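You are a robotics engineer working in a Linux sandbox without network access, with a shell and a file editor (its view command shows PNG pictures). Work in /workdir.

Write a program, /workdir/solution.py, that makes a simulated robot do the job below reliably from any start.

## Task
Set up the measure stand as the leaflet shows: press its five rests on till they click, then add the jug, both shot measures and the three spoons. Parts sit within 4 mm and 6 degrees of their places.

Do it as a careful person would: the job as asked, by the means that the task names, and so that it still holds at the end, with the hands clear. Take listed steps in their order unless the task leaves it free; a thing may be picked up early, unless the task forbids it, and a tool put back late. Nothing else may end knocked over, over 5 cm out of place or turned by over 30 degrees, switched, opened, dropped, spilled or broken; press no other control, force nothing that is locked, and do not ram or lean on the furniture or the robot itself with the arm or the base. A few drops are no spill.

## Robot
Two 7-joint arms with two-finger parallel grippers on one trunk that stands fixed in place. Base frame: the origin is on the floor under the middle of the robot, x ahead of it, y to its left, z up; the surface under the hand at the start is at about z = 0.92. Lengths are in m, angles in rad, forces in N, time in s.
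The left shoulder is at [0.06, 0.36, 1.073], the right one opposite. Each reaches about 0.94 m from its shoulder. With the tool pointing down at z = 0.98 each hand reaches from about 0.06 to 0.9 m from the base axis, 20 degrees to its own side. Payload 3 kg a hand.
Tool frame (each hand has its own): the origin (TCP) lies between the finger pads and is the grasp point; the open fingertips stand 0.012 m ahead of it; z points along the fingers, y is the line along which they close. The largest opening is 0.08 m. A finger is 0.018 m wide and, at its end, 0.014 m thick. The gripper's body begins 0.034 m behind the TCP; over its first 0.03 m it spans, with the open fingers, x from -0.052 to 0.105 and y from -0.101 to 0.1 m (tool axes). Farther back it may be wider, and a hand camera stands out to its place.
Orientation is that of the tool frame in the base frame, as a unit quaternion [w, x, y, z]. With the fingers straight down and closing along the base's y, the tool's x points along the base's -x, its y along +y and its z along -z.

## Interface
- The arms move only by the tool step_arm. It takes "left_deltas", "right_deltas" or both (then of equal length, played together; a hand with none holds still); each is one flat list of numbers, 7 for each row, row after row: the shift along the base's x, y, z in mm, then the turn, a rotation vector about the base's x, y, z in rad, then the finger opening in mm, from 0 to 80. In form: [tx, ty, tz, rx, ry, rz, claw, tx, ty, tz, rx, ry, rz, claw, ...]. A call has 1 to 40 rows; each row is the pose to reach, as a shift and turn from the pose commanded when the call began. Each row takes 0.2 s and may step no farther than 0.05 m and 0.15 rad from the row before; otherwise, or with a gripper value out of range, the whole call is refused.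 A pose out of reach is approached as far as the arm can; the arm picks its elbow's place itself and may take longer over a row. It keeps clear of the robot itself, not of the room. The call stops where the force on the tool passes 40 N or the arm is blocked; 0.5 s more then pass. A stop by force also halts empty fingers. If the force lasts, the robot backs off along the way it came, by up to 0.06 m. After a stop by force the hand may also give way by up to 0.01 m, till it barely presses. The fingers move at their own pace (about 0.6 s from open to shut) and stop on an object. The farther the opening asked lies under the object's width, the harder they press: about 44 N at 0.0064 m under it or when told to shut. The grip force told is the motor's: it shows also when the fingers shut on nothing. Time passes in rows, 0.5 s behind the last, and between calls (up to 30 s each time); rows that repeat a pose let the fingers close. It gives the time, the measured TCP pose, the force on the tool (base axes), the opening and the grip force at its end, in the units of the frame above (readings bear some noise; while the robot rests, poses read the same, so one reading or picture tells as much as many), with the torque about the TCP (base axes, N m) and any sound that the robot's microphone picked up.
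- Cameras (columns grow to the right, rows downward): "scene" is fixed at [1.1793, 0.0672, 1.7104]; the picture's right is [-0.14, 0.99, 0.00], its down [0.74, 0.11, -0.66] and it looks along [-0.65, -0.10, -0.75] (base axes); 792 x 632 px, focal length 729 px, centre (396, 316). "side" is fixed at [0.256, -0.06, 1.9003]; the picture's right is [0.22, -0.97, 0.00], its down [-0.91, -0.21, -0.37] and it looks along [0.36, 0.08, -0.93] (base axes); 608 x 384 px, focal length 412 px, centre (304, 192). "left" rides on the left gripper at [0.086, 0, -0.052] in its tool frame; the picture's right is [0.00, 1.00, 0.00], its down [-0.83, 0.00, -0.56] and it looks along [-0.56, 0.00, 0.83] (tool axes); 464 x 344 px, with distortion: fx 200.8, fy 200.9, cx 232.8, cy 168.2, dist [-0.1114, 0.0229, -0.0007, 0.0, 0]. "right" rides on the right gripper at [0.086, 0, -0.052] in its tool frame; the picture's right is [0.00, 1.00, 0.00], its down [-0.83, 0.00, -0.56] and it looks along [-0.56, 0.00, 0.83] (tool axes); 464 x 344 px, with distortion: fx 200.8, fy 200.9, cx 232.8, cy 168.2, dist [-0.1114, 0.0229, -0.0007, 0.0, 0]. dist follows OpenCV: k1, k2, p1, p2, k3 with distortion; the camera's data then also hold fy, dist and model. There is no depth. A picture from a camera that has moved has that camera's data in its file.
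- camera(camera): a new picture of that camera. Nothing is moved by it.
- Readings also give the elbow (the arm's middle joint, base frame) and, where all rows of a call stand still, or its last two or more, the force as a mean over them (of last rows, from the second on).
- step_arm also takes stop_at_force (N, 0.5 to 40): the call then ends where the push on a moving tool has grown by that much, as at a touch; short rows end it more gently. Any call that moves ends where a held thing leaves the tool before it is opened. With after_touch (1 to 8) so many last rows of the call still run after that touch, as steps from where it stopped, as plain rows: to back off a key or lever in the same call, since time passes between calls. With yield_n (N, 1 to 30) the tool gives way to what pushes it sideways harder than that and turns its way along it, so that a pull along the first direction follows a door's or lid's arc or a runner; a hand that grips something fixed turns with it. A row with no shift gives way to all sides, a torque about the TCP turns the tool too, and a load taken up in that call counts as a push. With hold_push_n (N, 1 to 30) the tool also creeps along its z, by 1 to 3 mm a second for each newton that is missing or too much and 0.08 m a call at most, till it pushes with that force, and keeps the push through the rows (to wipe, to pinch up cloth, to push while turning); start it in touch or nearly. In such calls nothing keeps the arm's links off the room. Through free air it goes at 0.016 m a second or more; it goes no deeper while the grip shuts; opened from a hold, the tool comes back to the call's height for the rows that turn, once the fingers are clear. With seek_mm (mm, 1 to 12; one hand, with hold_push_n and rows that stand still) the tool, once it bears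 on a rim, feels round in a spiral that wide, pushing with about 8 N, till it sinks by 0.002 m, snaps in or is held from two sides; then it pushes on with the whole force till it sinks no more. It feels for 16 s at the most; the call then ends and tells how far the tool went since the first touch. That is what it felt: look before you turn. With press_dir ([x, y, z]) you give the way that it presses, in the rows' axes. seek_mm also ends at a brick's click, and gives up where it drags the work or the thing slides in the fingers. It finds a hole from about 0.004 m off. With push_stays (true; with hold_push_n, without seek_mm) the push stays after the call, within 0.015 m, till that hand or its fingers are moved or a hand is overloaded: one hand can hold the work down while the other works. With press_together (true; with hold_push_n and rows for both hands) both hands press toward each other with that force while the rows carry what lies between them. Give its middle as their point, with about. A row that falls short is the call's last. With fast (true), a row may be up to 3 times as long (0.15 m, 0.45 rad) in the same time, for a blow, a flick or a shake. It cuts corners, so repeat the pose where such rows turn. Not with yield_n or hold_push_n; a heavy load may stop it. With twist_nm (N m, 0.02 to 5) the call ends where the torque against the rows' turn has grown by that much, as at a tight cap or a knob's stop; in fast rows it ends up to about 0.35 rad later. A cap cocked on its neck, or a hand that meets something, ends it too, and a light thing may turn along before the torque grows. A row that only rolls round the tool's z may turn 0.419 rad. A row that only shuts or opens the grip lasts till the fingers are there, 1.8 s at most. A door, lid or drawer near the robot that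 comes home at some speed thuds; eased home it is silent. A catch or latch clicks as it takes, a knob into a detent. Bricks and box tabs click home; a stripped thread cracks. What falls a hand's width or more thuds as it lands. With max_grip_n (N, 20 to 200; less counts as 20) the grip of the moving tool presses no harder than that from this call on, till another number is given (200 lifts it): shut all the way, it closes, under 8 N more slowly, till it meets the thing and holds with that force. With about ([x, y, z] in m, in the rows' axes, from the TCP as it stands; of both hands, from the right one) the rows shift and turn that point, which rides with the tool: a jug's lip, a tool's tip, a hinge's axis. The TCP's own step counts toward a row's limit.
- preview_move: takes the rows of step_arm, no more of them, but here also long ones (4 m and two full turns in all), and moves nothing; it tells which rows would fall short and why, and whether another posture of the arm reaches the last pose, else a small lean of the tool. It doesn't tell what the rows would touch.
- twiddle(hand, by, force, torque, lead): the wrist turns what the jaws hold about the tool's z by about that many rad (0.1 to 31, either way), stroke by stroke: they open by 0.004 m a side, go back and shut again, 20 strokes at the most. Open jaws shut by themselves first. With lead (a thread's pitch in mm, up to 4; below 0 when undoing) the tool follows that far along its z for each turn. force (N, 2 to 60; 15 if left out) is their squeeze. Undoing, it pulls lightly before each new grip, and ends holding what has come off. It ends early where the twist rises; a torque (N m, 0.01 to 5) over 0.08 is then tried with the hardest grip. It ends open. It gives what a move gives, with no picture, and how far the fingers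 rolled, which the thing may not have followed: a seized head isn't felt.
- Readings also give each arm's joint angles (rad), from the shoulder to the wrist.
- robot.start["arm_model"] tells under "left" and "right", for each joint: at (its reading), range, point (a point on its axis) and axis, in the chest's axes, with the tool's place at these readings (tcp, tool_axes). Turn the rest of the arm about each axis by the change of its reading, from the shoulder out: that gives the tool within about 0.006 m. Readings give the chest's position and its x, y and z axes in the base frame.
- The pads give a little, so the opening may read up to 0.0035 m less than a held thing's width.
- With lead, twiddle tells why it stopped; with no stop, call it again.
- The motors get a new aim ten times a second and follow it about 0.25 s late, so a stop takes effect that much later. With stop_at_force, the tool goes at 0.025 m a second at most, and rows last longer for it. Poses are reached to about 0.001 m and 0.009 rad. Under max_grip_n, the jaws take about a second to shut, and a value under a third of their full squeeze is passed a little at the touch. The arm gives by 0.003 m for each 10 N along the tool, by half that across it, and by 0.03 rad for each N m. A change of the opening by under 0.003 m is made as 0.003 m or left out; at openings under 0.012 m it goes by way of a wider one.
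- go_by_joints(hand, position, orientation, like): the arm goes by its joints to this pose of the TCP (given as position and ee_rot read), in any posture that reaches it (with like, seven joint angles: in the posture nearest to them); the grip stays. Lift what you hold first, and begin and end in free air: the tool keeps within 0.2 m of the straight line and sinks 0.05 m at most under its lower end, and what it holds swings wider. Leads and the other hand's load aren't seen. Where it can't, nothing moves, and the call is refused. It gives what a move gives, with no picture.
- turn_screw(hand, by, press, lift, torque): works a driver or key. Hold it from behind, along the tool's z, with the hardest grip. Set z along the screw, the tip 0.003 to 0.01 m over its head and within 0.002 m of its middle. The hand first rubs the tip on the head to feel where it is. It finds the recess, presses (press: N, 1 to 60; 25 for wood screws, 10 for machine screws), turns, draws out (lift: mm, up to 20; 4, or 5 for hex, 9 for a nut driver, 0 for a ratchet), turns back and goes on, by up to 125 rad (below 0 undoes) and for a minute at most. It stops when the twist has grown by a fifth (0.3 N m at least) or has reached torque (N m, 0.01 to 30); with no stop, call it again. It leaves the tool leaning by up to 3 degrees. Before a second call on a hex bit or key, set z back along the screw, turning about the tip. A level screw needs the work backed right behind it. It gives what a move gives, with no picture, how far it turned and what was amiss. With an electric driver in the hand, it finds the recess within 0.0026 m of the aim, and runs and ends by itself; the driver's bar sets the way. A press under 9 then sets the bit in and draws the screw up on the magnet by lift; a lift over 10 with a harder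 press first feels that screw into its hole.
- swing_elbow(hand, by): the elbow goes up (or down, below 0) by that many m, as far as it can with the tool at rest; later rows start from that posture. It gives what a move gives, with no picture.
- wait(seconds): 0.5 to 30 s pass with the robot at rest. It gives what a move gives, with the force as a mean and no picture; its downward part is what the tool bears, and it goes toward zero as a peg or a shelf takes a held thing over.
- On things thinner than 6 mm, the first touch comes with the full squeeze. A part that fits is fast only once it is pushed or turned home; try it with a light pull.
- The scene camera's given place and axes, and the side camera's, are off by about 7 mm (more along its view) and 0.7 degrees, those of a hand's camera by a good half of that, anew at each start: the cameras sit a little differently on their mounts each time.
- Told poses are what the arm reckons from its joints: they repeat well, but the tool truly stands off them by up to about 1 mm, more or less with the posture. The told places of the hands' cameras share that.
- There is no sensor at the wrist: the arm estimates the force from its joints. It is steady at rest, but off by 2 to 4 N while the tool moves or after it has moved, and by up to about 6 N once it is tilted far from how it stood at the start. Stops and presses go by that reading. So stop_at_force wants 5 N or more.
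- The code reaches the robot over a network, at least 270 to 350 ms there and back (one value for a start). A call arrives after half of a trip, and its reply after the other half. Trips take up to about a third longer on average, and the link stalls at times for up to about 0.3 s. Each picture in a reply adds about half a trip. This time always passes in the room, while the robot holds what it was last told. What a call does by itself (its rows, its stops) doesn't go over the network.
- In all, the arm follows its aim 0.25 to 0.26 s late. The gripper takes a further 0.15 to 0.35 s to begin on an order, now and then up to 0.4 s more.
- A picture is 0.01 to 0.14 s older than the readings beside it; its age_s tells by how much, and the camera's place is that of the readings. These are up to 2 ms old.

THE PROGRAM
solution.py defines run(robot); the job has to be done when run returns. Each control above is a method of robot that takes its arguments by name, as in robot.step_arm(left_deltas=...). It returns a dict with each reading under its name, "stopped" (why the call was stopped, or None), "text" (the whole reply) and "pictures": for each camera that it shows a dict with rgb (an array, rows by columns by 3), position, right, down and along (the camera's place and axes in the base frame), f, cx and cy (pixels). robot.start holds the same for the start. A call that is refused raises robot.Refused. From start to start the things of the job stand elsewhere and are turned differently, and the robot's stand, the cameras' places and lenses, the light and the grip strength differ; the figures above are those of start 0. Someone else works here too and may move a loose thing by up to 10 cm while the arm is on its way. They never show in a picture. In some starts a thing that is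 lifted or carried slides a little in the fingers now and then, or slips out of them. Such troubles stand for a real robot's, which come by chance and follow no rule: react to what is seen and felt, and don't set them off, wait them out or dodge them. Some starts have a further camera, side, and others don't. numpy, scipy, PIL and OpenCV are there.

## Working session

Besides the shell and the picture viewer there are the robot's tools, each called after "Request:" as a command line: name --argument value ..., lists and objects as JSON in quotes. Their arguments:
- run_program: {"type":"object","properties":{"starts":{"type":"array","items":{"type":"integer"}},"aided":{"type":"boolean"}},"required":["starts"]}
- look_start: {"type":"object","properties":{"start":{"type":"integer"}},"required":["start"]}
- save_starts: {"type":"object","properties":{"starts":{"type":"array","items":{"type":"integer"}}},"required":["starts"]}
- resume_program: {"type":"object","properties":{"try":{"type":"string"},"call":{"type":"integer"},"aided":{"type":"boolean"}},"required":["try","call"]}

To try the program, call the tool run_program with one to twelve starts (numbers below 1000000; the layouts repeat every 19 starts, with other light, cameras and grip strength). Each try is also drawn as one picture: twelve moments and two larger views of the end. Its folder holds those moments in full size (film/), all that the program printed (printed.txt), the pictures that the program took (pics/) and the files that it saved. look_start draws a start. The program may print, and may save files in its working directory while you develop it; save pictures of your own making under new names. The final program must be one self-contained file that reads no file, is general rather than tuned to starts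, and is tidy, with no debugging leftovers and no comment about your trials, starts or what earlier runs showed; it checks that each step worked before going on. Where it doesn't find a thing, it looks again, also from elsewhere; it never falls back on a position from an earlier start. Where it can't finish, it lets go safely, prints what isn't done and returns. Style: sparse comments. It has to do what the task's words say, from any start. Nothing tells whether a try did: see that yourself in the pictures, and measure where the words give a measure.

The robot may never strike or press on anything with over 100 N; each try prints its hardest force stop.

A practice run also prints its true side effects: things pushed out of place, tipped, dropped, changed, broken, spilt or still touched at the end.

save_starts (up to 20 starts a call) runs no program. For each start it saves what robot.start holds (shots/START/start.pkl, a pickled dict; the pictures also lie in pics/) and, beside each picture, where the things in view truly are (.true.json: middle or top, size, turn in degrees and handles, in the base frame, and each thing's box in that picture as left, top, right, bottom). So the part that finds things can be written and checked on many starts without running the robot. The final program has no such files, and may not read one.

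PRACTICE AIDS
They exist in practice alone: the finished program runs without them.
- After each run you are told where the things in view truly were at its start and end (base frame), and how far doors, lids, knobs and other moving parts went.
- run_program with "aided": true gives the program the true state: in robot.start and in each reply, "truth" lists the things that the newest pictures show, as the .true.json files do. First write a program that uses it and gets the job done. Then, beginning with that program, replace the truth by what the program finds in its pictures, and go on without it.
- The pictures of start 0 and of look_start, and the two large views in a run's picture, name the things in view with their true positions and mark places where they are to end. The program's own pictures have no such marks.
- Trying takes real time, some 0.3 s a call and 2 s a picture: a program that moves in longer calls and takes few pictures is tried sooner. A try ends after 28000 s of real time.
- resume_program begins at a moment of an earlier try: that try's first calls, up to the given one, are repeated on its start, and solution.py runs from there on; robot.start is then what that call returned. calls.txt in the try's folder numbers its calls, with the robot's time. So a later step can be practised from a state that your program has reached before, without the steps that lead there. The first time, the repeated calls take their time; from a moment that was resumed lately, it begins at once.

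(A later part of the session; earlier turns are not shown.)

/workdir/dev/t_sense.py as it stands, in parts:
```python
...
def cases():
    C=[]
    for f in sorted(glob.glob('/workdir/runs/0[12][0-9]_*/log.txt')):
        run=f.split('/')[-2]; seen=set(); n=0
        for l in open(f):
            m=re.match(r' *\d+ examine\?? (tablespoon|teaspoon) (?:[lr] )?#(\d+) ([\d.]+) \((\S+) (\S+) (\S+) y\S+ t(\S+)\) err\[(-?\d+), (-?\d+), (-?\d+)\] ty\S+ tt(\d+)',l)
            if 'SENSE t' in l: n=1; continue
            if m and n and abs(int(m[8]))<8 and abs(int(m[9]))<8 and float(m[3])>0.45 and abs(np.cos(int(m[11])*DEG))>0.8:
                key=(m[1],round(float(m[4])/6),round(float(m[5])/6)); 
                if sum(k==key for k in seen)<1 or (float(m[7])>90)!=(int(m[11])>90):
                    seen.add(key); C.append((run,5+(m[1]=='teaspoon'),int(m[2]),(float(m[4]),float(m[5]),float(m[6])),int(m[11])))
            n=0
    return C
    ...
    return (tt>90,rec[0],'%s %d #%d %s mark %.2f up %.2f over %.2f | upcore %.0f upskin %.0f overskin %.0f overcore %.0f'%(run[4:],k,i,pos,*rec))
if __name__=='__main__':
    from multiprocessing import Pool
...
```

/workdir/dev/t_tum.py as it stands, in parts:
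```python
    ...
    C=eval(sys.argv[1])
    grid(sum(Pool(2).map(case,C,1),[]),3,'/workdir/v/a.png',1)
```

```bash
cd /workdir && cat src/j_job.py src/f_space.py
```

```text
# ---------------------------------------------------------------- handling

class Job(Bench):
    def planner(self, part, *without, avoid=()):
        """The arm that has just looked at the part is preferred."""
        arms = [(arm, 1.5 * (part.seen_by[-1:] not in ([], [arm]))) for arm in self.arms]
        return Planner(self.space(part, *without), self.stand, self.board, arms, avoid)

    def make_room(self, part, step):
        """Transfers that clear away something which keeps the part from this kind of step."""
        others = [other for other in self.known(part) if not (other.done and other.clicks) and other.asides < 2]
        if not step(self.planner(part, *others), part, part.pose):
            return []
        for other in sorted(others, key=lambda other: -np.linalg.norm(other.middle() - part.middle())):
            rest = [one for one in others if one is not other]
            if rest and step(self.planner(part, *rest), part, part.pose):
                others = rest
        return cheapest(plan for other in others
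                        for plan in self.planner(other, avoid=[part.middle(), other.middle()]).moves(other, other.pose))

    def choose(self, part):
        """The next step for a part, or for a neighbour that is in its way."""
        transfers, pushes = [Planner.advances, Planner.moves], [Planner.shoves, Planner.drags, Planner.stirs]
        for step in pushes + transfers if part.fell and part.fumbles % 4 == 3 else transfers + pushes:
            planner = self.planner(part, avoid=[part.middle()] * (step is Planner.moves))
            for plan in step(planner, part, part.pose) or self.make_room(part, step):
                return plan
        part.seen_by = []
        part.misses.append(part.middle())
        for arm in self.arms:
            arm.shunned.clear()
        raise Trouble("there is no room to take hold of it")

    def check_reach(self, plan):
        part, arm = plan.part, plan.arm
        grasp = part.pose @ plan.hold
        space = self.space()
        way = space.route(arm, arm.pose, space.above(grasp @ shift(plan.lead), 0.035))
        legs = [[*way[:-1:4], way[-1], grasp]]
        if plan.goal is not None:
            space, load, seat = self.space(part), part.load(plan.hold, plan.width), plan.goal @ plan.hold
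            way = space.route(arm, grasp, space.above(seat, 0.012, load), load)
            legs.append([*legs[0], *way[:-1:4], way[-1], seat])
        for leg in legs:
            if not arm.can_follow(leg):
                if abs(arm.reading("joint angles")[2]) < 0.7:
                    arm.shunned += [leg[-1]] * 3
                self.get_ready(arm, 0.7)
                raise Trouble(f"the {arm.hand} arm cannot go that way")

    def approach(self, plan):
        """Brings the open fingers down round the part, if it is still where it was seen."""
        part, arm = plan.part, plan.arm
        grasp, space = part.pose @ plan.hold, self.space()
        near = shift(Z * 0.008) @ grasp @ shift(plan.lead)
        hover = space.above(near, max(0.027 - np.linalg.norm(plan.lead), 0))
        part.seen_by, part.done = [], False
        self.travel(arm, hover, space, plan.opening)
        confirmed = any(np.linalg.norm(spot - part.middle()) < 4 * MM for spot in part.misses)
        if not confirmed and part.seems_gone(*self.unhidden([self.rig.look(arm.hand)], part)):
            arm.shunned.append(grasp)
            part.misses.append(part.middle())
            raise Trouble("it is not where it was")
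        self.moves, part.fumbles = self.moves + 1, part.fumbles + 1
        arm.settle(hover)
        if arm.touch(near, 8) < 3 * MM:
            arm.settle(near)
            if arm.touch(grasp, 8) < 2.5 * MM:
                return arm.settle(grasp)
            arm.move(near, speed=0.02)
        arm.shunned.append(grasp)
        arm.move(hover, speed=0.02)
        raise Trouble("the fingers met something on the way down")

    def withdraw(self, plan, opening):
        arm = plan.arm
        arm.set_fingers(opening)
        out = arm.pose @ shift(plan.lead)
        arm.move(out, self.space().above(out, 0.02), speed=0.015)

    def tamp(self, part):
        """Pushes down on a rest that sits on its peg but may not be fast."""
        part.tamped = True
        for plan in self.planner(part).tamps(part, part.pose)[:1]:
            self.get_ready(plan.arm)
            self.approach(plan)
            plan.arm.touch(shift(-Z * 0.012) @ plan.arm.pose, 7)
            plan.arm.push(30)
            plan.arm.relax()
            self.withdraw(plan, plan.opening)

    def shove(self, plan):
        part, arm = plan.part, plan.arm
        way = unit(part.middle(plan.outcome) - part.middle())
        self.approach(plan)
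        if plan.on_top:
            arm.touch(shift(-Z * 0.028) @ arm.pose, 6)
            arm.move(shift(-Z * 1.5 * MM) @ arm.pose)
        arm.touch(shift(way * 0.024) @ arm.pose, 8)
        part.pose, part.fumbles = plan.outcome, 0
        arm.move(shift(-way * 0.002) @ arm.pose)
        self.withdraw(plan, plan.opening)

    def transfer(self, plan):
        part, arm = plan.part, plan.arm
        self.approach(plan)
        if part.face_down(part.pose) and plan.width > 0.02:
            # Only the very foot of a dome gives a hold.
            arm.touch(shift(-Z * 4 * MM) @ arm.pose, 6)
            plan.hold = inv(part.pose) @ arm.pose
        arm.set_fingers(0)
        if arm.empty or not plan.width - 4 * MM < arm.gap < max(plan.width + 4 * MM, plan.opening - 9 * MM):
            arm.shunned.append(arm.pose)
            part.misses.append(part.middle())
            self.withdraw(plan, plan.opening)
            raise Trouble("the fingers missed it")
        arm.loaded, part.tamped, part.misses, part.fumbles = True, False, [], 0
        try:
            self.deliver(plan)
        except Trouble:
            part.fell = True
            self.put_aside(plan)
            raise
        finally:
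            self.withdraw(plan, max(plan.opening * (not part.done), arm.gap + 0.009))

    def carry(self, plan):
        """Brings the held part over its goal."""
        part, arm = plan.part, plan.arm
        space, load = self.space(part), part.load(plan.hold, plan.width)
        self.travel(arm, space.above(plan.goal @ plan.hold, 0.012, load), space, 0, load)

    def check_hold(self, plan):
        """Makes sure that the part sits in the fingers as it was taken; gives the view."""
        part, view = plan.part, self.rig.look(plan.arm.hand)
        part.pose = view.tool @ inv(plan.hold)
        pose = part.slid(view) if part.slides < 3 else None
        if pose is not None:
            plan.hold = inv(pose) @ view.tool
            part.slides += 1
            raise Trouble("it slid in the fingers")
        return view

    def deliver(self, plan):
        part, arm = plan.part, plan.arm
        self.carry(plan)
        view = self.check_hold(plan)
        if plan.final:
            places = inv(self.stand) @ [plan.goal, plan.outcome]
            if not self.follow_stand([view]):
                raise Trouble("the stand is not where it was")
            plan.goal, plan.outcome = self.stand @ places
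        seat = plan.goal @ plan.hold
        over = at_height(seat, arm.pose[2, 3])
        arm.move(over)
        arm.settle(over)
        if plan.final and part.clicks:
            self.press(plan, seat)
            part.done = True
        elif self.set_down(arm, seat) > (8 if part.name in RINGS else 5.5) * MM and plan.final:
            self.check_hold(plan)
            self.ease_in(plan, seat)
        part.pose = plan.outcome
        part.fell &= not plan.final

    def ease_in(self, plan, seat):
        """Finds the way in for a part that has come down on the edge of its ring or notch."""
        arm = plan.arm
        if plan.part.name in RINGS:
            arm.push(8, seek_mm=4)
            return arm.relax()
        clear = arm.pose[2, 3] + 0.004
        for aside in (-2, 2, -3.5, 3.5, 0):
            beside = shift(self.stand[:3, 0] * aside * MM) @ seat
            arm.move(at_height(arm.pose, clear), at_height(beside, clear))
            arm.settle(at_height(beside, clear))
            if self.set_down(arm, beside) < 5 * MM:
                return

    def press(self, plan, seat):
        """Feels for the peg where the rest does not slide onto it, then pushes till it clicks."""
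        arm, rig = plan.arm, self.rig
        rig.clicked = False
        for _ in range(2):
            short = arm.touch(seat, 7)
            if short > 4 * MM and not rig.clicked:
                self.check_hold(plan)
                if short > 0.013:
                    plan.hold = inv(plan.goal) @ shift(Z * (short - 0.004)) @ seat
                    raise Trouble("it touched down too soon")
                arm.push(12)
            if arm.pose[2, 3] > seat[2, 3] + 4 * MM and not rig.clicked:
                arm.push(30, seek_mm=4)
            if not rig.clicked:
                arm.push(30)
            arm.relax()
            if not rig.clicked:
                arm.move(*[shift(-Z * 0.018) @ arm.pose] * 3, arm.pose, speed=0.002, stop_at_force=33)
                arm.relax()
            if rig.clicked:
                return
            over = at_height(seat, arm.pose[2, 3] + 0.014)
            arm.move(at_height(arm.pose, over[2, 3]), over)
            arm.settle(over)
        raise Trouble("it did not click")

    @staticmethod
    def set_down(arm, seat):
        return arm.touch(shift(-Z * 1.5 * MM) @ seat, 6)

    def put_aside(self, plan):
        """Sets a part that cannot go on down on the table; one that has fallen is lost."""
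        part, arm = plan.part, plan.arm
        part.pose = arm.pose @ inv(plan.hold)
        if not arm.loaded:
            return self.lose(part)
        try:
            for aside in self.planner(part).moves(part, part.pose, [plan])[:1]:
                self.carry(aside)
                self.set_down(arm, aside.goal @ plan.hold)
                part.pose = aside.outcome
                return
        except Trouble as trouble:
            print(f"While putting the {part.name} aside: {trouble}")
        part.pose = arm.pose @ inv(plan.hold)
        lowering = shift(Z * (TABLE - apply(part.pose, part.skin)[:, 2].min()))
        self.lose(part)
        if arm.loaded:
            self.set_down(arm, lowering @ arm.pose)

    def advance(self, part):
        """Does the next thing that the part needs."""
        unsought = [other for other in self.parts if other.pose is None and not other.searches]
        if self.stand_lost:
            self.find_stand(self.nearest_arm(self.stand[:3, 3]))
        elif unsought or part.pose is None:
            self.find_missing([*unsought, part][0])
        elif not part.seen_by:
            plans = not self.on_stand(part.middle()) and self.planner(part).advances(part, part.pose)
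            self.examine(part, plans[0].arm if plans else self.nearest_arm(part.middle()))
        elif part.clicks and not part.tamped and part.in_place(part.pose, self.stand, 2.5):
            self.tamp(part)
        elif part.in_place(part.pose, self.stand, 1.4 if part.clicks else 1):
            part.done = True
        else:
            plan = self.choose(part)
            if plan.arm not in plan.part.seen_by:
                return self.examine(plan.part, plan.arm)
            self.get_ready(plan.arm)
            self.check_reach(plan)
            if plan.goal is None:
                return self.shove(plan)
            self.transfer(plan)
            plan.part.asides += plan.part is not part
            if plan.final and not part.done:
                self.examine(part, plan.arm)

    def mind_pops(self):
        """A pop means that a rest near the hand has come loose."""
        for spot, part in itertools.product(self.rig.pops, self.parts):
            if part.clicks and part.done and np.linalg.norm(part.middle() - spot) < 0.09:
                part.done, part.tamped, part.seen_by = False, False, []
        self.rig.pops.clear()

    def inspect(self):
        arm = self.nearest_arm(self.stand[:3, 3])
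        views = self.stand_views(arm)
        if not self.follow_stand(views):
            self.find_stand(arm)
            views = self.stand_views(arm)
        for part in self.parts:
            if not part.clicks:
                self.recheck(part, nearest_views(self.unhidden(views, part), part.middle(), 4), 0.35, 1.1)

    def work(self):
        for arm in self.arms:
            self.find_stand(arm, calibrate=True)
        self.take_stock()
        inspected = None
        while True:
            part = next((part for part in self.parts if not part.done), None)
            if part is None and inspected == self.moves:
                return
            if part is None:
                inspected = self.moves
                self.inspect()
                continue
            part.steps += 1
            if part.searches > 3 or part.steps > 60:
                reason = "is not to be found" if part.pose is None else "will not go in its place"
                raise Trouble(f"the {part.name} {reason}")
            try:
                self.advance(part)
            except Trouble as trouble:
                print(f"The {part.name}: {trouble}")
            self.mind_pops()
            if part.done:
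                for arm in self.arms:
                    arm.shunned.clear()
                for other in self.parts:
                    other.asides = 0


def run(robot):
    job = Job(robot)
    try:
        job.work()
    except Trouble as trouble:
        print(f"Stopped: {trouble}")
    for arm in job.arms:
        try:
            job.park(arm)
        except Trouble as trouble:
            print(f"While clearing the {arm.hand} hand: {trouble}")
    left = [part.name for part in job.parts if not part.done]
    print("Not done: " + ", ".join(left) if left else "The stand is set up.")
# ---------------------------------------------------------------- free space

LEAFLET = [box((x, 215), (-212, 212), (max((x - 78) / 0.51, 30),)) for x in range(79, 215, 2)]
# The bar's other things, in the stand's frame: bottles, shaker and ice behind, tools and a glass to the right,
# fruit and a press to the left. The ends of the counter are out of bounds.
FAR = 1200
SURROUNDINGS = [*(circle(41, 300, 224, y) for y in (273, 393, 503)), box((224, 500), (-FAR, FAR), (300,)),
                box((170, 224), (590, FAR), (300,)), box((148, 224), (-FAR, -212), (200,)),
                box((60, 224), (-FAR, -440), (150,)), box((-60, 150), (-FAR, -203), (16,)),
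                box((-152, 0), (-FAR, -323), (24,)), box((-100, 100), (-FAR, -580), (135,)),
                box((-700, 0), (-FAR, -650), (80,)), box((-250, 200), (610, FAR), (80,)),
                box((-700, 0), (700, FAR), (80,)), box((-700, 224), (860, FAR), (400,))]
FRONT_EDGE = -0.45


def skin(solid, spacing):
    """Points all over a convex solid."""
    points = []
    for a, b, c in solid[ConvexHull(solid, qhull_options="QJ").simplices]:
        n = int(np.linalg.norm([b - a, c - b, a - c], axis=1).max() / spacing) + 1
        i, j = np.triu_indices(n + 1)
        points.append(a + (np.outer(i, b - a) + np.outer(j - i, c - a)) / n)
    points = np.vstack([solid, *points])
    thinned = np.unique(np.round(points / spacing).astype(int), axis=0, return_index=True)[1]
    return np.vstack([solid, points[thinned]])


CAMERA = apply(shift(0.086, 0, -0.052) @ turn(-Y * 34 * DEG), box((-13, 13), (-13, 13), (0, -26)))
BODY = np.vstack([skin(solid, 0.011) for solid in (
    box((-32, 32), (-102, 102), (-35, -100)), box((-52, -32), (-18, 18), (-45.5, -100)),
    CAMERA, box((32, 108), (-13, 13), (-75, -125)))]
    + [skin(lathe([(45, -100), (62, -150), (75, -270)], n=16), 0.025)])
FINGER = np.vstack([skin(solid, 0.004) for solid in finger_solids(0)[:3]])


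def finger_points(gap):
    finger = FINGER + Y * gap / 2
    return np.vstack([finger, finger * [1, -1, 1]])


FINGER_SWEEP = np.vstack([finger_points(gap) for gap in (0, 0.04, 0.08)])


def cell(points):
    """The rows and columns of the table's grid that lie under these points."""
    return tuple(np.clip(((points[..., k] - AREA[0, k]) / CELL + 0.5).astype(np.int32), 0, GRID[k] - 1) for k in (0, 1))


def height_map(solids):
    heights = np.zeros(GRID, np.float32)
    for solid in sorted(solids, key=lambda s: s[:, 2].max()):
        hull = cv2.convexHull(((solid[:, :2] - AREA[0]) / CELL)[:, ::-1].astype(np.float32))
        cv2.fillConvexPoly(heights, np.round(hull * 8).astype(np.int32), float(solid[:, 2].max() - TABLE), shift=3)
    return heights


class Space:
    """A height map of what stands on the table; it is open where none of the bar's other things is."""

    def __init__(self, anchor, solids):
        foreign = height_map(apply(anchor, solid) for solid in LEAFLET + SURROUNDINGS)
        self.open, self.heights = foreign == 0, np.maximum(foreign, height_map(solids))
        self.grown = {0: self.heights}

    def height(self, spot):
        return self.heights[cell(spot)]

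    def levels(self, spot, radius, highest):
        """The heights over the table at which something near this spot may rest."""
        reach = int(radius / CELL)
        i, j = np.clip((spot[:2] - AREA[0]) / CELL, reach, np.array(GRID) - reach - 1).astype(int)
        near = np.minimum(self.heights[i - reach:i + reach + 1, j - reach:j + reach + 1], highest)
        return np.arange(near.min(), near.max() + 0.002, 0.004)

    def room(self, points, margin):
        """How far the lowest of these points is over what lies within the margin (in cells) of it."""
        if margin not in self.grown:
            reach = np.arange(-margin, margin + 1)
            disc = np.hypot(*np.meshgrid(reach, reach)) <= margin + 0.3
            self.grown[margin] = cv2.dilate(self.heights, disc.astype(np.uint8))
        return (points[..., 2] - TABLE - self.grown[margin][cell(points)]).min(-1)

    def room_at(self, poses, points, margin):
        poses, points = np.asarray(poses, np.float32), points.astype(np.float32)
        return self.room(points @ poses[..., :3, :3].swapaxes(-1, -2) + poses[..., None, :3, 3], margin)

    def safe_height(self, poses, load=None):
        """The least heights of the TCP at which the hand, open or with its load, passes freely."""
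        poses = np.asarray(poses)
        points, spare = (FINGER_SWEEP, 0.01) if load is None else (load, 0.02)
        room = np.minimum(self.room_at(poses, BODY, 7) - 0.016, self.room_at(poses, points, 5) - spare)
        return poses[..., 2, 3] - room

    def above(self, pose, rise=0.0, load=None):
        """The first free pose straight over this one."""
        return at_height(shift(Z * rise) @ pose, self.safe_height(pose, load))

    def route(self, arm, start, goal, load=None):
        """Poses that lead up, across and down, no higher than need be."""
        ways = []
        for corner in (goal, shift((start - goal)[:3, 3]) @ goal, shift((goal - start)[:3, 3]) @ start):
            way = [start, *arm.between(start, corner, 0.03), *arm.between(corner, goal, 0.03)]
            heights = maximum_filter1d(self.safe_height(way, load), 3)
            if load is None and distance(start, goal)[0] > 0.12:
                heights = np.maximum(heights, TABLE + 0.135)
            heights = np.minimum(np.maximum.accumulate(heights), np.maximum.accumulate(heights[::-1])[::-1])
            way = [at_height(pose, height) for pose, height in zip(way, heights)]
            ways.append((heights.max() + 0.015 * bool(ways) + (not arm.reaches(np.array(way)).all()), way))
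        return min(ways, key=first)[1]


def at_height(pose, height):
    return shift(0, 0, max(height - pose[2, 3], 0)) @ pose
```

```bash
cd /workdir && ls runs/026_start142/pics | head -10; ls runs/026_start142/pics | wc -l; awk '$2>880 && $2<1130' runs/026_start142/calls.txt | awk '{printf "%s:%s:%s ", $1,$2,$4}'; echo; cat runs/026_start142/pics/$(ls runs/026_start142/pics | grep json | sed -n 100p)
```

```text
000_left.json
000_left.png
000_right.json
000_right.png
000_scene.json
000_scene.png
000_side.json
000_side.png
004_right.json
004_right.png
1384
512:889.0:step_arm 513:890.8:step_arm 514:895.6:step_arm 515:895.9:camera 516:898.6:step_arm 517:898.9:camera 518:901.6:step_arm 519:902.0:camera 520:917.7:step_arm 521:922.7:step_arm 522:924.4:step_arm 523:924.7:camera 524:927.4:step_arm 525:927.8:camera 526:930.4:step_arm 527:930.7:camera 528:946.5:step_arm 529:946.8:camera 530:949.4:step_arm 531:949.8:camera 532:952.5:step_arm 533:952.9:camera 534:963.1:step_arm 535:963.4:camera 536:966.0:step_arm 537:966.4:camera 538:969.1:step_arm 539:969.4:camera 540:985.1:step_arm 541:985.5:camera 542:988.0:step_arm 543:988.4:camera 544:991.1:step_arm 545:991.5:camera 546:1003.6:step_arm 547:1004.0:camera 548:1006.4:step_arm 549:1006.8:camera 550:1009.3:step_arm 551:1009.6:camera 552:1042.3:step_arm 553:1042.6:camera 554:1045.4:step_arm 555:1045.7:camera 556:1048.4:step_arm 557:1048.8:camera 558:1063.1:step_arm 559:1064.4:step_arm 560:1069.3:step_arm 561:1071.5:step_arm 562:1071.9:camera 563:1074.5:step_arm 564:1075.0:camera 565:1077.6:step_arm 566:1077.9:camera 567:1091.5:step_arm 568:1092.9:step_arm 569:1097.8:step_arm 570:1098.9:step_arm 571:1099.3:camera 572:1101.6:step_arm 573:1101.9:camera 574:1104.2:step_arm 575:1104.5:camera 576:1107.0:step_arm 577:1107.3:camera 578:1126.0:step_arm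 579:1126.4:camera 580:1129.1:step_arm 581:1129.5:camera 
{"position": [0.6101, 0.0148, 1.1701], "right": [-0.9015, -0.0738, -0.4265], "down": [-0.0696, 0.9972, -0.0254], "along": [0.4271, 0.0068, -0.9042], "f": 200.8, "cx": 232.8, "cy": 168.2, "fy": 200.9, "dist": [-0.1114, 0.0229, -0.0007, 0.0, 0], "model": "radial", "age_s": 0.026}
```

```bash
cd /workdir && awk '$2>800 && $2<895' runs/026_start142/calls.txt | awk '{printf "%s:%s:%s ", $1,$2,$4}'; echo; ls runs/026_start142/pics | grep png | awk -F_ '$1>=470 && $1<=530' | tr '\n' ' '; cat src/e_arm.py; cat dev/dbg.py | head -120; cat dev/head.py dev/res1.py dev/drop.py
```

```text
466:800.5:step_arm 467:801.6:step_arm 468:802.7:step_arm 469:804.8:step_arm 470:806.4:step_arm 471:808.0:step_arm 472:810.1:step_arm 473:810.5:camera 474:812.9:step_arm 475:813.4:camera 476:815.9:step_arm 477:816.3:camera 478:821.6:step_arm 479:822.7:step_arm 480:827.2:step_arm 481:827.5:camera 482:830.2:step_arm 483:830.5:camera 484:833.2:step_arm 485:833.6:camera 486:835.5:preview_move 487:835.9:preview_move 488:838.4:step_arm 489:838.8:camera 490:840.1:step_arm 491:841.1:step_arm 492:842.1:step_arm 493:843.3:step_arm 494:844.4:step_arm 495:846.7:step_arm 496:847.7:step_arm 497:848.8:step_arm 498:849.8:step_arm 499:851.4:step_arm 500:852.6:step_arm 501:855.2:step_arm 502:856.9:step_arm 503:858.6:step_arm 504:860.8:step_arm 505:861.1:camera 506:863.7:step_arm 507:864.1:camera 508:866.3:step_arm 509:866.6:camera 510:868.8:step_arm 511:869.2:camera 512:889.0:step_arm 513:890.8:step_arm 
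475_right.png 485_right.png 487_right.png 489_right.png 492_right.png 494_right.png 496_right.png 500_right.png 512_right.png 521_right.png 523_right.png 525_right.png 529_left.png # ---------------------------------------------------------------- arms

def tool_pose(position, yaw=0.0, pitch=0.0, roll=0.0):
    """Fingers down; a positive pitch swings them toward the camera's side."""
    return shift(position) @ turn(Z * yaw) @ turn(X * roll) @ turn(Y * pitch) @ DOWN


class Arm:
    def __init__(self, rig, hand):
        self.rig, self.hand = rig, hand
        self.side = 1 if hand == "left" else -1
        self.opening, self.loaded, self.shunned = 0.08, False, []
        self.parking = tool_pose([0.35, 0.55 * self.side, 1.22])
        start = rig.robot.start
        self.shoulder = start["chest position"] + start["arm_model"][hand]["point"][0] @ np.array(start["chest axes"])

    def reading(self, name):
        return np.array(self.rig.reply[f"{self.hand}_{name}"], float)

    @property
    def pose(self):
        pose = shift(self.reading("position"))
        pose[:3, :3] = Rotation.from_quat(np.roll(self.reading("ee_rot"), -1)).as_matrix()
        return pose

    @property
    def gap(self):
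        return float(self.reading("finger_gap"))

    @property
    def empty(self):
        return self.gap < 0.7 * MM or "left the tool" in str(self.rig.reply.get("stopped"))

    def wrist(self, poses):
        """Where the forearm ends at these tool poses."""
        along = poses[..., :3, 2]
        flange = poses[..., :3, 3] - 0.207 * along
        back = self.shoulder - flange
        return flange + 0.088 * unit(back - (back * along).sum(-1, keepdims=True) * along)

    def stretch(self, poses):
        """How far the arm is stretched at these tool poses: 0 is folded, 1 is straight."""
        return (np.linalg.norm(self.wrist(poses) - self.shoulder, axis=-1) - 0.22) / (0.719 - 0.22)

    def reaches(self, poses):
        return np.abs(self.stretch(poses) - 0.53) < 0.45

    def elbow_room(self, poses):
        """How far the wrist is from the other arm's shoulder."""
        ends = (self.wrist(poses), poses[..., :3, 3] - 0.207 * poses[..., :3, 2])
        return np.min([np.linalg.norm(end[..., :2] - self.shoulder[:2] * [1, -1], axis=-1) for end in ends], 0)

    def twist(self, poses):
        """How far the wrist is wound from the middle of its range."""
        reach = poses[..., :3, 3] - self.shoulder
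        return wrap(yaw_of(poses @ DOWN) - np.arctan2(reach[..., 1], reach[..., 0]) + self.side * np.pi / 4)

    def wind(self, pose):
        """The pose's yaw, counted within the wrist's range, and its lean."""
        reach = pose[:3, 3] - self.shoulder
        yaw = np.arctan2(reach[1], reach[0]) - self.side * np.pi / 4 + self.twist(pose)
        return yaw, Rotation.from_matrix((turn(-Z * yaw) @ pose @ DOWN)[:3, :3]).as_rotvec()

    def between(self, a, b, speed=0.045, spin=0.14):
        """Poses from a to b that never wind the wrist past its ends."""
        (yaw_a, lean_a), (yaw_b, lean_b) = self.wind(a), self.wind(b)
        if abs(wrap(yaw_b - yaw_a)) < 0.3:
            yaw_b = yaw_a + wrap(yaw_b - yaw_a)
        n = int(max(distance(a, b)[0] / speed, (abs(yaw_b - yaw_a) + np.linalg.norm(lean_b - lean_a)) / spin)) + 1
        return [shift(a[:3, 3] + k * (b - a)[:3, 3]) @ turn(Z * (yaw_a + k * (yaw_b - yaw_a)))
                @ turn(lean_a + k * (lean_b - lean_a)) @ DOWN for k in np.arange(1, n + 1) / n]

    def path(self, waypoints, speed=0.045, spin=0.14):
        path = [self.pose]
        for waypoint in waypoints:
            path += self.between(path[-1], waypoint, speed, spin)
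        return path[1:]

    def rows(self, poses):
        here, rows, last = self.pose, [], np.zeros(3)
        for pose in poses:
            step = offset(here, pose)
            last = min((step[:3] + k * 2 * np.pi * unit(step[:3]) for k in (0, 1, -1)),
                       key=lambda vector: np.linalg.norm(vector - last))
            rows += [*(step[3:] / MM), *last, self.opening / MM]
        return {f"{self.hand}_deltas": [float(x) for x in rows]}

    def send(self, poses, **options):
        for i in range(0, len(poses), 20):
            rows = self.rows(self.between(self.pose, poses[i], 0.048, 0.145)[:-1] + poses[i:i + 20])
            reply = self.rig.call("step_arm", **rows, **options)
            if self.loaded and self.empty:
                self.loaded = False
                raise Trouble("it slipped out of the fingers")
            if reply["stopped"]:
                break
        return reply

    def move(self, *waypoints, speed=0.045, **options):
        return self.send(self.path(waypoints, speed), **options)

    def can_follow(self, waypoints):
        try:
            reply = self.rig.robot.preview_move(**self.rows(self.path(waypoints, 0.2, 0.6)))
        except self.rig.robot.Refused:
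            return False
        return "would fall short" not in reply["text"]

    def touch(self, target, force):
        """Goes gently toward a pose; gives how far short of it something stopped the tool."""
        self.move(target, speed=0.005, stop_at_force=force)
        return distance(self.pose, target)[0]

    def push(self, force, **options):
        return self.send([self.pose] * 10, hold_push_n=force, press_dir=[0, 0, -1], **options)

    def relax(self):
        """Takes back what the aim lies beyond a thing that the tool presses down on."""
        load = self.reading("force")[2]
        if load > 6:
            self.send([shift(Z * 0.55 * MM * (load - 3)) @ self.pose] * 2)

    def unwind(self):
        self.rig.call("go_by_joints", hand=self.hand, position=self.pose[:3, 3].tolist(), orientation=[0, 0, 1, 0],
                      like=[-0.5, -0.6, 0, 2.3, 0, 1.3, -0.5])

    def settle(self, target):
        """Takes out what the arm lags behind its aim."""
        for _ in range(3):
            gone, turned = distance(self.pose, target)
            if gone < 0.45 * MM and turned < 0.006 or gone > 0.01:
                return
            self.send([target])

    def set_fingers(self, opening):
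        self.opening, self.loaded = float(np.clip(opening, 0, 0.08)), False
        self.send([self.pose] * 2)


class Rig:
    """The robot, with its latest reply."""

    def __init__(self, robot):
        self.robot, self.reply = robot, robot.start
        self.arms = {hand: Arm(self, hand) for hand in HANDS}
        self.mounts = {hand: np.eye(4) for hand in HANDS}
        self.clicked, self.pops = False, []

    def call(self, name, **arguments):
        try:
            self.reply = getattr(self.robot, name)(**arguments)
        except self.robot.Refused as refusal:
            raise Trouble(f"{name} was refused: {refusal}")
        heard = str(self.reply.get("heard"))
        self.clicked |= "snap" in heard or "click" in heard
        if "pop" in heard:
            self.pops += [arm.pose[:3, 3] for arm in self.arms.values()]
        return self.reply

    def look(self, hand):
        arm = self.arms[hand]
        picture = self.robot.camera(camera=hand)["pictures"][hand]
        return View(picture, hand, arm.pose, arm.gap, self.mounts)



import pickle as _pk, time as _time, functools as _ft, traceback as _tb
_CAP=2100; _SHOTS=[]; _J=[None]; _TAG=['']; _T0=_time.time()
_TN={'fork rest':'brass fork rest','handle rest':'notched handle rest','small cup':'small spoon cup','large cup':'large spoon cup','tablespoon':'measuring tablespoon','teaspoon':'measuring teaspoon','bar spoon':'bar spoon','single measure':'single shot measure','double measure':'double shot measure','jug':'measuring jug'}
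_LOG=open('log.txt','w')
def L(*a):
    print('%4.0f'%_J[0].rig.reply['time'],*a,file=_LOG,flush=True)
_print=print
def print(*a,**k):
    _print(*a,**k)
    if not k: _print('!!!!',*a,file=_LOG,flush=True)
def ps(T): return 'None' if T is None else '(%.1f %.1f %.1f y%.1f t%.1f)'%(*(T[:3,3]*1000),yaw_of(T)/DEG,tilt_of(T)/DEG)
def rel(T): return None if T is None else inv(_J[0].stand)@T
_cam=[None]
def _look(self,hand):
    arm=self.arms[hand]; r=self.robot.camera(camera=hand); picture=r['pictures'][hand]; _cam[0]=r.get('truth')
    v=View(picture,hand,arm.pose,arm.gap,self.mounts); v.idx=len(_SHOTS); J=_J[0]
    d=dict(picture); d['rgb']=cv2.imencode('.png',np.ascontiguousarray(d['rgb']))[1]
    _SHOTS.append(dict(d,hand=hand,tcp=v.tool[:3,3].copy(),R=v.tool[:3,:3].copy(),gap=v.gap,mounts={k:m.copy() for k,m in self.mounts.items()},tag=_TAG[0],truth=_cam[0],stand=J.stand,board=J.board,anchor=J.anchor,parts=[(p.pose,p.done) for p in J.parts]))
    return v
Rig.look=_look
def terr(part,pose=None):
    pose=part.pose if pose is None else pose
    if not _cam[0] or pose is None: return ''
    c=[t for t in _cam[0] if t['name']==_TN[part.name]]
    if not c: return 'notruth'
    t=min(c,key=lambda t:np.linalg.norm(part.middle(pose)-t['centre']))
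    return 'err%s ty%s tt%s'%(np.round((part.middle(pose)-t['centre'])*1000).astype(int).tolist(),t['yaw'],t['tilt'])
def _wrap(cls,name,before=None,after=None,tag=False):
    f=getattr(cls,name)
    @_ft.wraps(f)
    def g(self,*a,**k):
        old=_TAG[0]
        if tag: _TAG[0]=name+(':'+(a[0].part.name if hasattr(a[0],'part') else a[0].name) if a and (hasattr(a[0],'part') or hasattr(a[0],'name')) else '')
        c=before(self,*a,**k) if before else None
        try: r=f(self,*a,**k)
        finally: _TAG[0]=old
        if after: after(self,r,c,*a,**k)
        return r
    setattr(cls,name,g)
_ji=Job.__init__
def _jinit(self,robot): _ji(self,robot); _J[0]=self
Job.__init__=_jinit
def _call(self,r,c,name,**k):
    if r['time']>_CAP: raise RuntimeError('time cap')
    hand='left' if 'left_deltas' in k else 'right'; a=self.arms[hand]
    if r[hand+'_elbow'][2]<_EL[0]-0.01: _EL[0]=r[hand+'_elbow'][2]; L('  ELBOW',hand,r[hand+'_elbow'])
    if r.get('stopped') or r.get('heard') or 'hold_push_n' in k:
        L('    .',hand[0],{x:y for x,y in k.items() if 'deltas' not in x and x!='press_dir'},ps(rel(a.pose@DOWN)),'F',r[hand+'_force'],(r['stopped'] or '').split(': ',1)[-1][:70],r.get('heard') or '',[v for x,v in r.items() if 'went' in x] or '')
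_wrap(Rig,'call',None,_call)
_wrap(Bench,'find_stand',None,lambda s,r,c,arm,**k:L('stand',arm.hand,ps(s.stand),'%.2f'%_SC[-1][1],np.round(offset(np.eye(4),s.rig.mounts[arm.hand])*1000,1)),True)
_wrap(Bench,'take_stock',None,None,True)
_wrap(Bench,'find_missing',lambda s,w:L('MISSING',w.name,[p.name for p in s.parts if p.pose is None]),None,True)
_wrap(Bench,'search',None,lambda s,r,c,*a:L('search #%d'%len(_SHOTS),'board',ps(rel(s.board)),' '.join(p.name[:2]+'?'*(p.pose is None) for p in s.parts if not p.done)))
_SC=[]; _EL=[1.2]
_ag=agreement
def agreement(shape,pose,views):
    a=_ag(shape,pose,views); _SC.append((shape,a)); return a
def _best(shape): return max([a for s,a in _SC if s is shape] or [-1])
def _ast(s,p):
    if p.pose is None: return ''
    a=p.astray(p.pose,s.stand); return 'astray %.1f %.1f'%(a[0]*1000,a[1]/DEG) if a[0]<.03 else ''
def _exa(s,r,c,part,arm,**k):
    L('examine'+'?'*bool(k),part.name,arm.hand[0],'#%d'%len(_SHOTS),'%.2f'%_LAST[0][0],ps(rel(part.pose)),terr(part),_ast(s,part))
_wrap(Bench,'examine',lambda *a,**k:_SC.clear(),_exa,True)
_LAST=[None]
_wrap(Bench,'scrutinize',None,lambda s,r,c,*a:_LAST.__setitem__(0,r))
_wrap(Bench,'consider',lambda *a,**k:_SC.clear(),lambda s,r,c,p,pose,**k:L('examine?',p.name,'#%d'%len(_SHOTS),'%.2f'%_LAST[0][0],ps(rel(_LAST[0][1])),terr(p,_LAST[0][1]),'TAKEN' if p.pose is not None else 'h%d'%len(p.hunches)),True)
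_wrap(Bench,'lose',lambda s,p:L('LOSE',p.name,'%.2f'%_best(p.shape)))
_wrap(Bench,'follow_stand',lambda s,v:(s.stand,_SC.__len__()),lambda s,r,c,v:L('  stand #%d'%len(_SHOTS),r,'%.2f'%_SC[-1][1],ps(inv(c[0])@s.stand)))
def _pl(s,plan):
    g=plan.part.pose@plan.hold
    if plan.goal is None: L('DRAG' if plan.on_top else 'SHOVE',plan.part.name,plan.arm.hand[0],ps(rel(g@DOWN)),np.round((plan.outcome-plan.part.pose)[:2,3]*1000)); return
    L('FINAL' if plan.final else 'MOVE',plan.part.name,plan.arm.hand[0],'c%.1f'%plan.cost,ps(rel(g@DOWN)),'->',ps(rel(plan.goal@plan.hold@DOWN)),'w%.0f/%.0f'%(plan.width*1000,plan.opening*1000),'r%.0f'%(distance(plan.goal,plan.outcome)[1]/DEG))
_wrap(Job,'transfer',_pl,None,True); _wrap(Job,'shove',_pl,None,True)
_wrap(Job,'approach',None,None,True); _wrap(Job,'check_hold',None,None,True)
_wrap(Job,'put_aside',lambda s,p:L('ASIDE' if p.arm.loaded else 'FELL',p.part.name,ps(rel(p.arm.pose@inv(p.hold)))))
_wrap(Arm,'unwind',lambda a:L('UNWIND',a.hand,a.reading('joint angles').round(1)),lambda a,r,c:L('  ->',a.reading('joint angles').round(1)))
_wrap(Part,'tumbled',lambda *a:_time.process_time(),lambda p,r,c,g,v,sp,rad:L('  tumbled',p.name,'#%d'%len(_SHOTS),rad,'%.2f'%r[0],ps(rel(r[1])),terr(p,r[1]),'%.0fs'%(_time.process_time()-c)))
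_wrap(Bench,'recheck',None,lambda s,r,c,p,v,*a:p.done or L('  DOUBT',p.name,'%.2f'%_SC[-1][1],a))
_wrap(Part,'seems_gone',None,lambda p,r,c,v:L('  hover #%d'%len(_SHOTS),'GONE' if r else '','%.2f'%_SC[-1][1],terr(p)) if r or _SC[-1][1]<0.3 else None)
def _held(p,r,c,v):
    a=[x[1] for x in _SC[c:]]; e=terr(p)
    if r is not None or (e[:3]=='err' and max(map(abs,eval(e[3:e.index(']')+1])))>3): L('  held #%d'%len(_SHOTS),'gap %.1f'%(v.gap*1000),'%.2f/%.2f'%(a[0],max(a[1:])),e,'SLID t%.0f '%(tilt_of(r)/DEG)+terr(p,r) if r is not None else '')
_wrap(Part,'slid',lambda p,v:len(_SC),_held)
_sd=Job.set_down
def _setd(arm,seat):
    r=_sd(arm,seat)
    if r>0.004: L('  down',np.round((arm.pose-seat)[:3,3]*1000,1))
    return r
Job.set_down=staticmethod(_setd)
_wrap(Job,'press',None,lambda s,r,c,pl,seat:L('  pressed',np.round((pl.arm.pose-seat)[:3,3]*1000,1),pl.arm.reading('force')[2]))
def _insp(s,r,c):
    L('inspect #%d'%len(_SHOTS),' | '.join('%s %s %.2f'%(p.name[:3],'ok' if p.done else 'NO',_best(p.shape)) for p in s.parts if not p.clicks))
_wrap(Job,'inspect',lambda *a,**k:_SC.clear(),_insp,True)
_cf=Arm.can_follow
def _canf(self,w):
    r=_cf(self,w)
    if not r:
        try: L('  PREVIEW',self.hand,ps(rel(w[-1]@DOWN)),len(self.path(w,0.2,0.6)),[l for l in self.rig.robot.preview_move(**self.rows(self.path(w,0.2,0.6)))['text'].split('\n') if not l.startswith(('left_','right_','chest','time'))])
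        except Exception as e: L('  PREVIEW refused',e)
    return r
Arm.can_follow=_canf
_wrap(Part,'right_way_round',None,lambda p,r,c,f,*a:L('  SENSE',p.name,'#%d'%len(_SHOTS),'%.2f t%.0f -> %.2f t%.0f'%(f[0],tilt_of(f[1])/DEG,r[0],tilt_of(r[1])/DEG)))
_wrap(Job,'tamp',lambda s,p:L('TAMP',p.name),None,True)
_wrap(Job,'ease_in',lambda s,p,seat:L('  EASE'),lambda s,r,c,pl,seat:L('  eased',np.round((pl.arm.pose-seat)[:3,3]*1000,1)))
_wrap(Job,'choose',lambda s,p:_time.process_time(),lambda s,r,c,p:_time.process_time()-c>15 and L('  choose %.0fs'%(_time.process_time()-c)))
_run=run
def run(robot):
    try: _run(robot)
    except Exception: print(_tb.format_exc()[-900:])
    finally:
        L('end real %.0f cpu %.0f pics %d'%(_time.time()-_T0,_time.process_time(),len(_SHOTS))); _pk.dump(_SHOTS,open('shots.pkl','wb'))
class _R:
    def __init__(s,robot):
        s.r=robot; s.Refused=robot.Refused; s.start=dict(robot.start)
        s.start.setdefault('arm_model',{'left':{'point':[[0.06,0.36,0.0]]},'right':{'point':[[0.06,-0.36,0.0]]}})
    def __getattr__(s,k): return getattr(s.r,k)
def boot(robot):
    j=Job(_R(robot)); j.stand=j.anchor=shift(0,0,TABLE); return j
def st(tag,a): print(tag,ps(a.pose@DOWN),'F',a.reading('force'),'M',a.reading('moment'),'gap %.1f'%(a.gap*1000),'gf',a.reading('grasp_force'),a.rig.reply.get('heard') or '',(a.rig.reply['stopped'] or '')[:60])
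def tru(j,hand,*names):
    j.rig.look(hand); print('   ',[(t['name'][:9],t['centre'],t['yaw'],t['tilt']) for t in _cam[0] if any(n in t['name'] for n in names)])
def fin(): _pk.dump(_SHOTS,open('shots.pkl','wb'))

def run(robot):
    job=Job(_R(robot))
    try:
        for arm in job.arms: arm.move(at_height(arm.pose,1.15))
        for arm in job.arms: job.find_stand(arm,calibrate=True)
        job.take_stock()
        for p in job.parts[:6]: p.pose,p.done=job.stand@p.place,True
        part=job.parts[6]; part.pose=job.stand@shift(-.085,-.031,0)@part.lies[0]
        for p in job.parts: p.searches=1
        for _ in range(12):
            try: job.advance(part)
            except Trouble as e: print(e)
            if part.done: break
    except Exception: print(_tb.format_exc()[-900:])
    finally: fin()

_DROPPED={}; _RNG=np.random.default_rng(int(_time.time()*1e6)%2**32); _PDROP=0.45; _CAP=2700
_carry=Job.carry
def _carry2(self,plan):
    part=plan.part
    if plan.final and part not in _DROPPED and part.name in _WHICH:
        _DROPPED[part]=1
        if _RNG.random()<_PDROP:
            arm=plan.arm; space,load=self.space(part),part.load(plan.hold,plan.width)
            way=arm.path(space.route(arm,arm.pose,space.above(plan.goal@plan.hold,0.012,load),load))
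            arm.send(way[:max(int(_RNG.uniform(0.15,1.1)*len(way)),1)])
            L('DROP injected'); arm.set_fingers(min(arm.gap+0.007,0.08)); arm.set_fingers(0)
            if arm.empty: raise Trouble('it slipped out of the fingers')
            arm.loaded=True
    _carry(self,plan)
Job.carry=_carry2
_WHICH=set(_TN)-{'jug'}
```

```bash
cd /workdir && cat > dev/cp.py <<'E'
"""Montage of a clean run's pictures by call number: cp.py RUN c1,c2,..."""
import sys,os,cv2,numpy as np,json
def index(run):
    d='/workdir/runs/'+run
    calls=[l.split() for l in open(d+'/calls.txt')]
    cams=[int(c[0]) for c in calls if c[3]=='camera']
    pics=sorted([f for f in os.listdir(d+'/pics') if f.endswith('png') and not f.startswith('000')],key=lambda f:int(f.split('_')[0]))
    assert len(cams)==len(pics),(len(cams),len(pics))
    return {c:d+'/pics/'+p for c,p in zip(cams,pics)}
if __name__=='__main__':
    ix=index(sys.argv[1]); ims=[]
    for c in map(int,sys.argv[2].split(',')):
        im=cv2.imread(ix[c]); cv2.putText(im,str(c),(5,20),0,0.6,(0,0,255),2); ims.append(im)
    while len(ims)%3: ims.append(ims[0]*0)
    cv2.imwrite('/workdir/v/a.png',np.vstack([np.hstack(ims[i:i+3]) for i in range(0,len(ims),3)]))
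E
python3 dev/cp.py 026_start142 481,485,489,505,507,509,511,515,523; awk '$4=="camera" && $1>440 && $1<700 {printf "%s ", $1}' runs/026_start142/calls.txt
```

```text
442 445 447 449 453 464 473 475 477 481 483 485 489 505 507 509 511 515 517 519 523 525 527 529 531 533 535 537 539 541 543 545 547 549 551 553 555 557 562 564 566 571 573 575 577 579 581 583 585 587 589 591 593 595 597 599 601 603 605 607 609 611 613 615 617 619 621 623 625 627 629 631 635 639 641 643 647 654 656 658 663 665 667 671 682 684 686 689 
```

View /workdir/v/a.png

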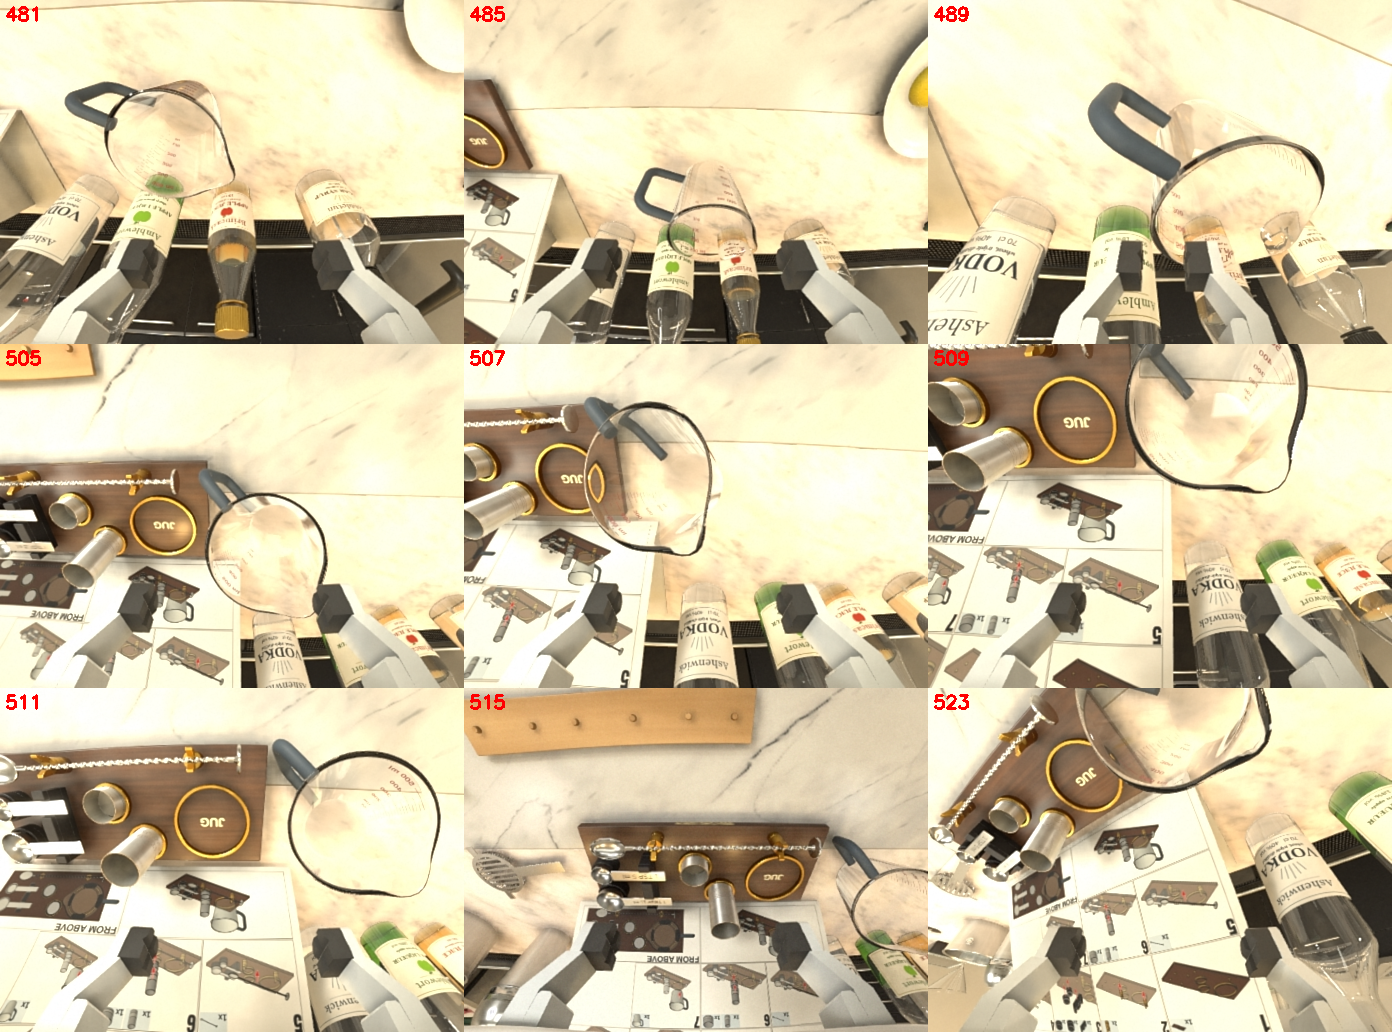

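```bash
cd /workdir && python3 dev/cp.py 026_start142 525,527,529,531,533,535,537,539,541,543,545,547
```

```text
(no output)
```

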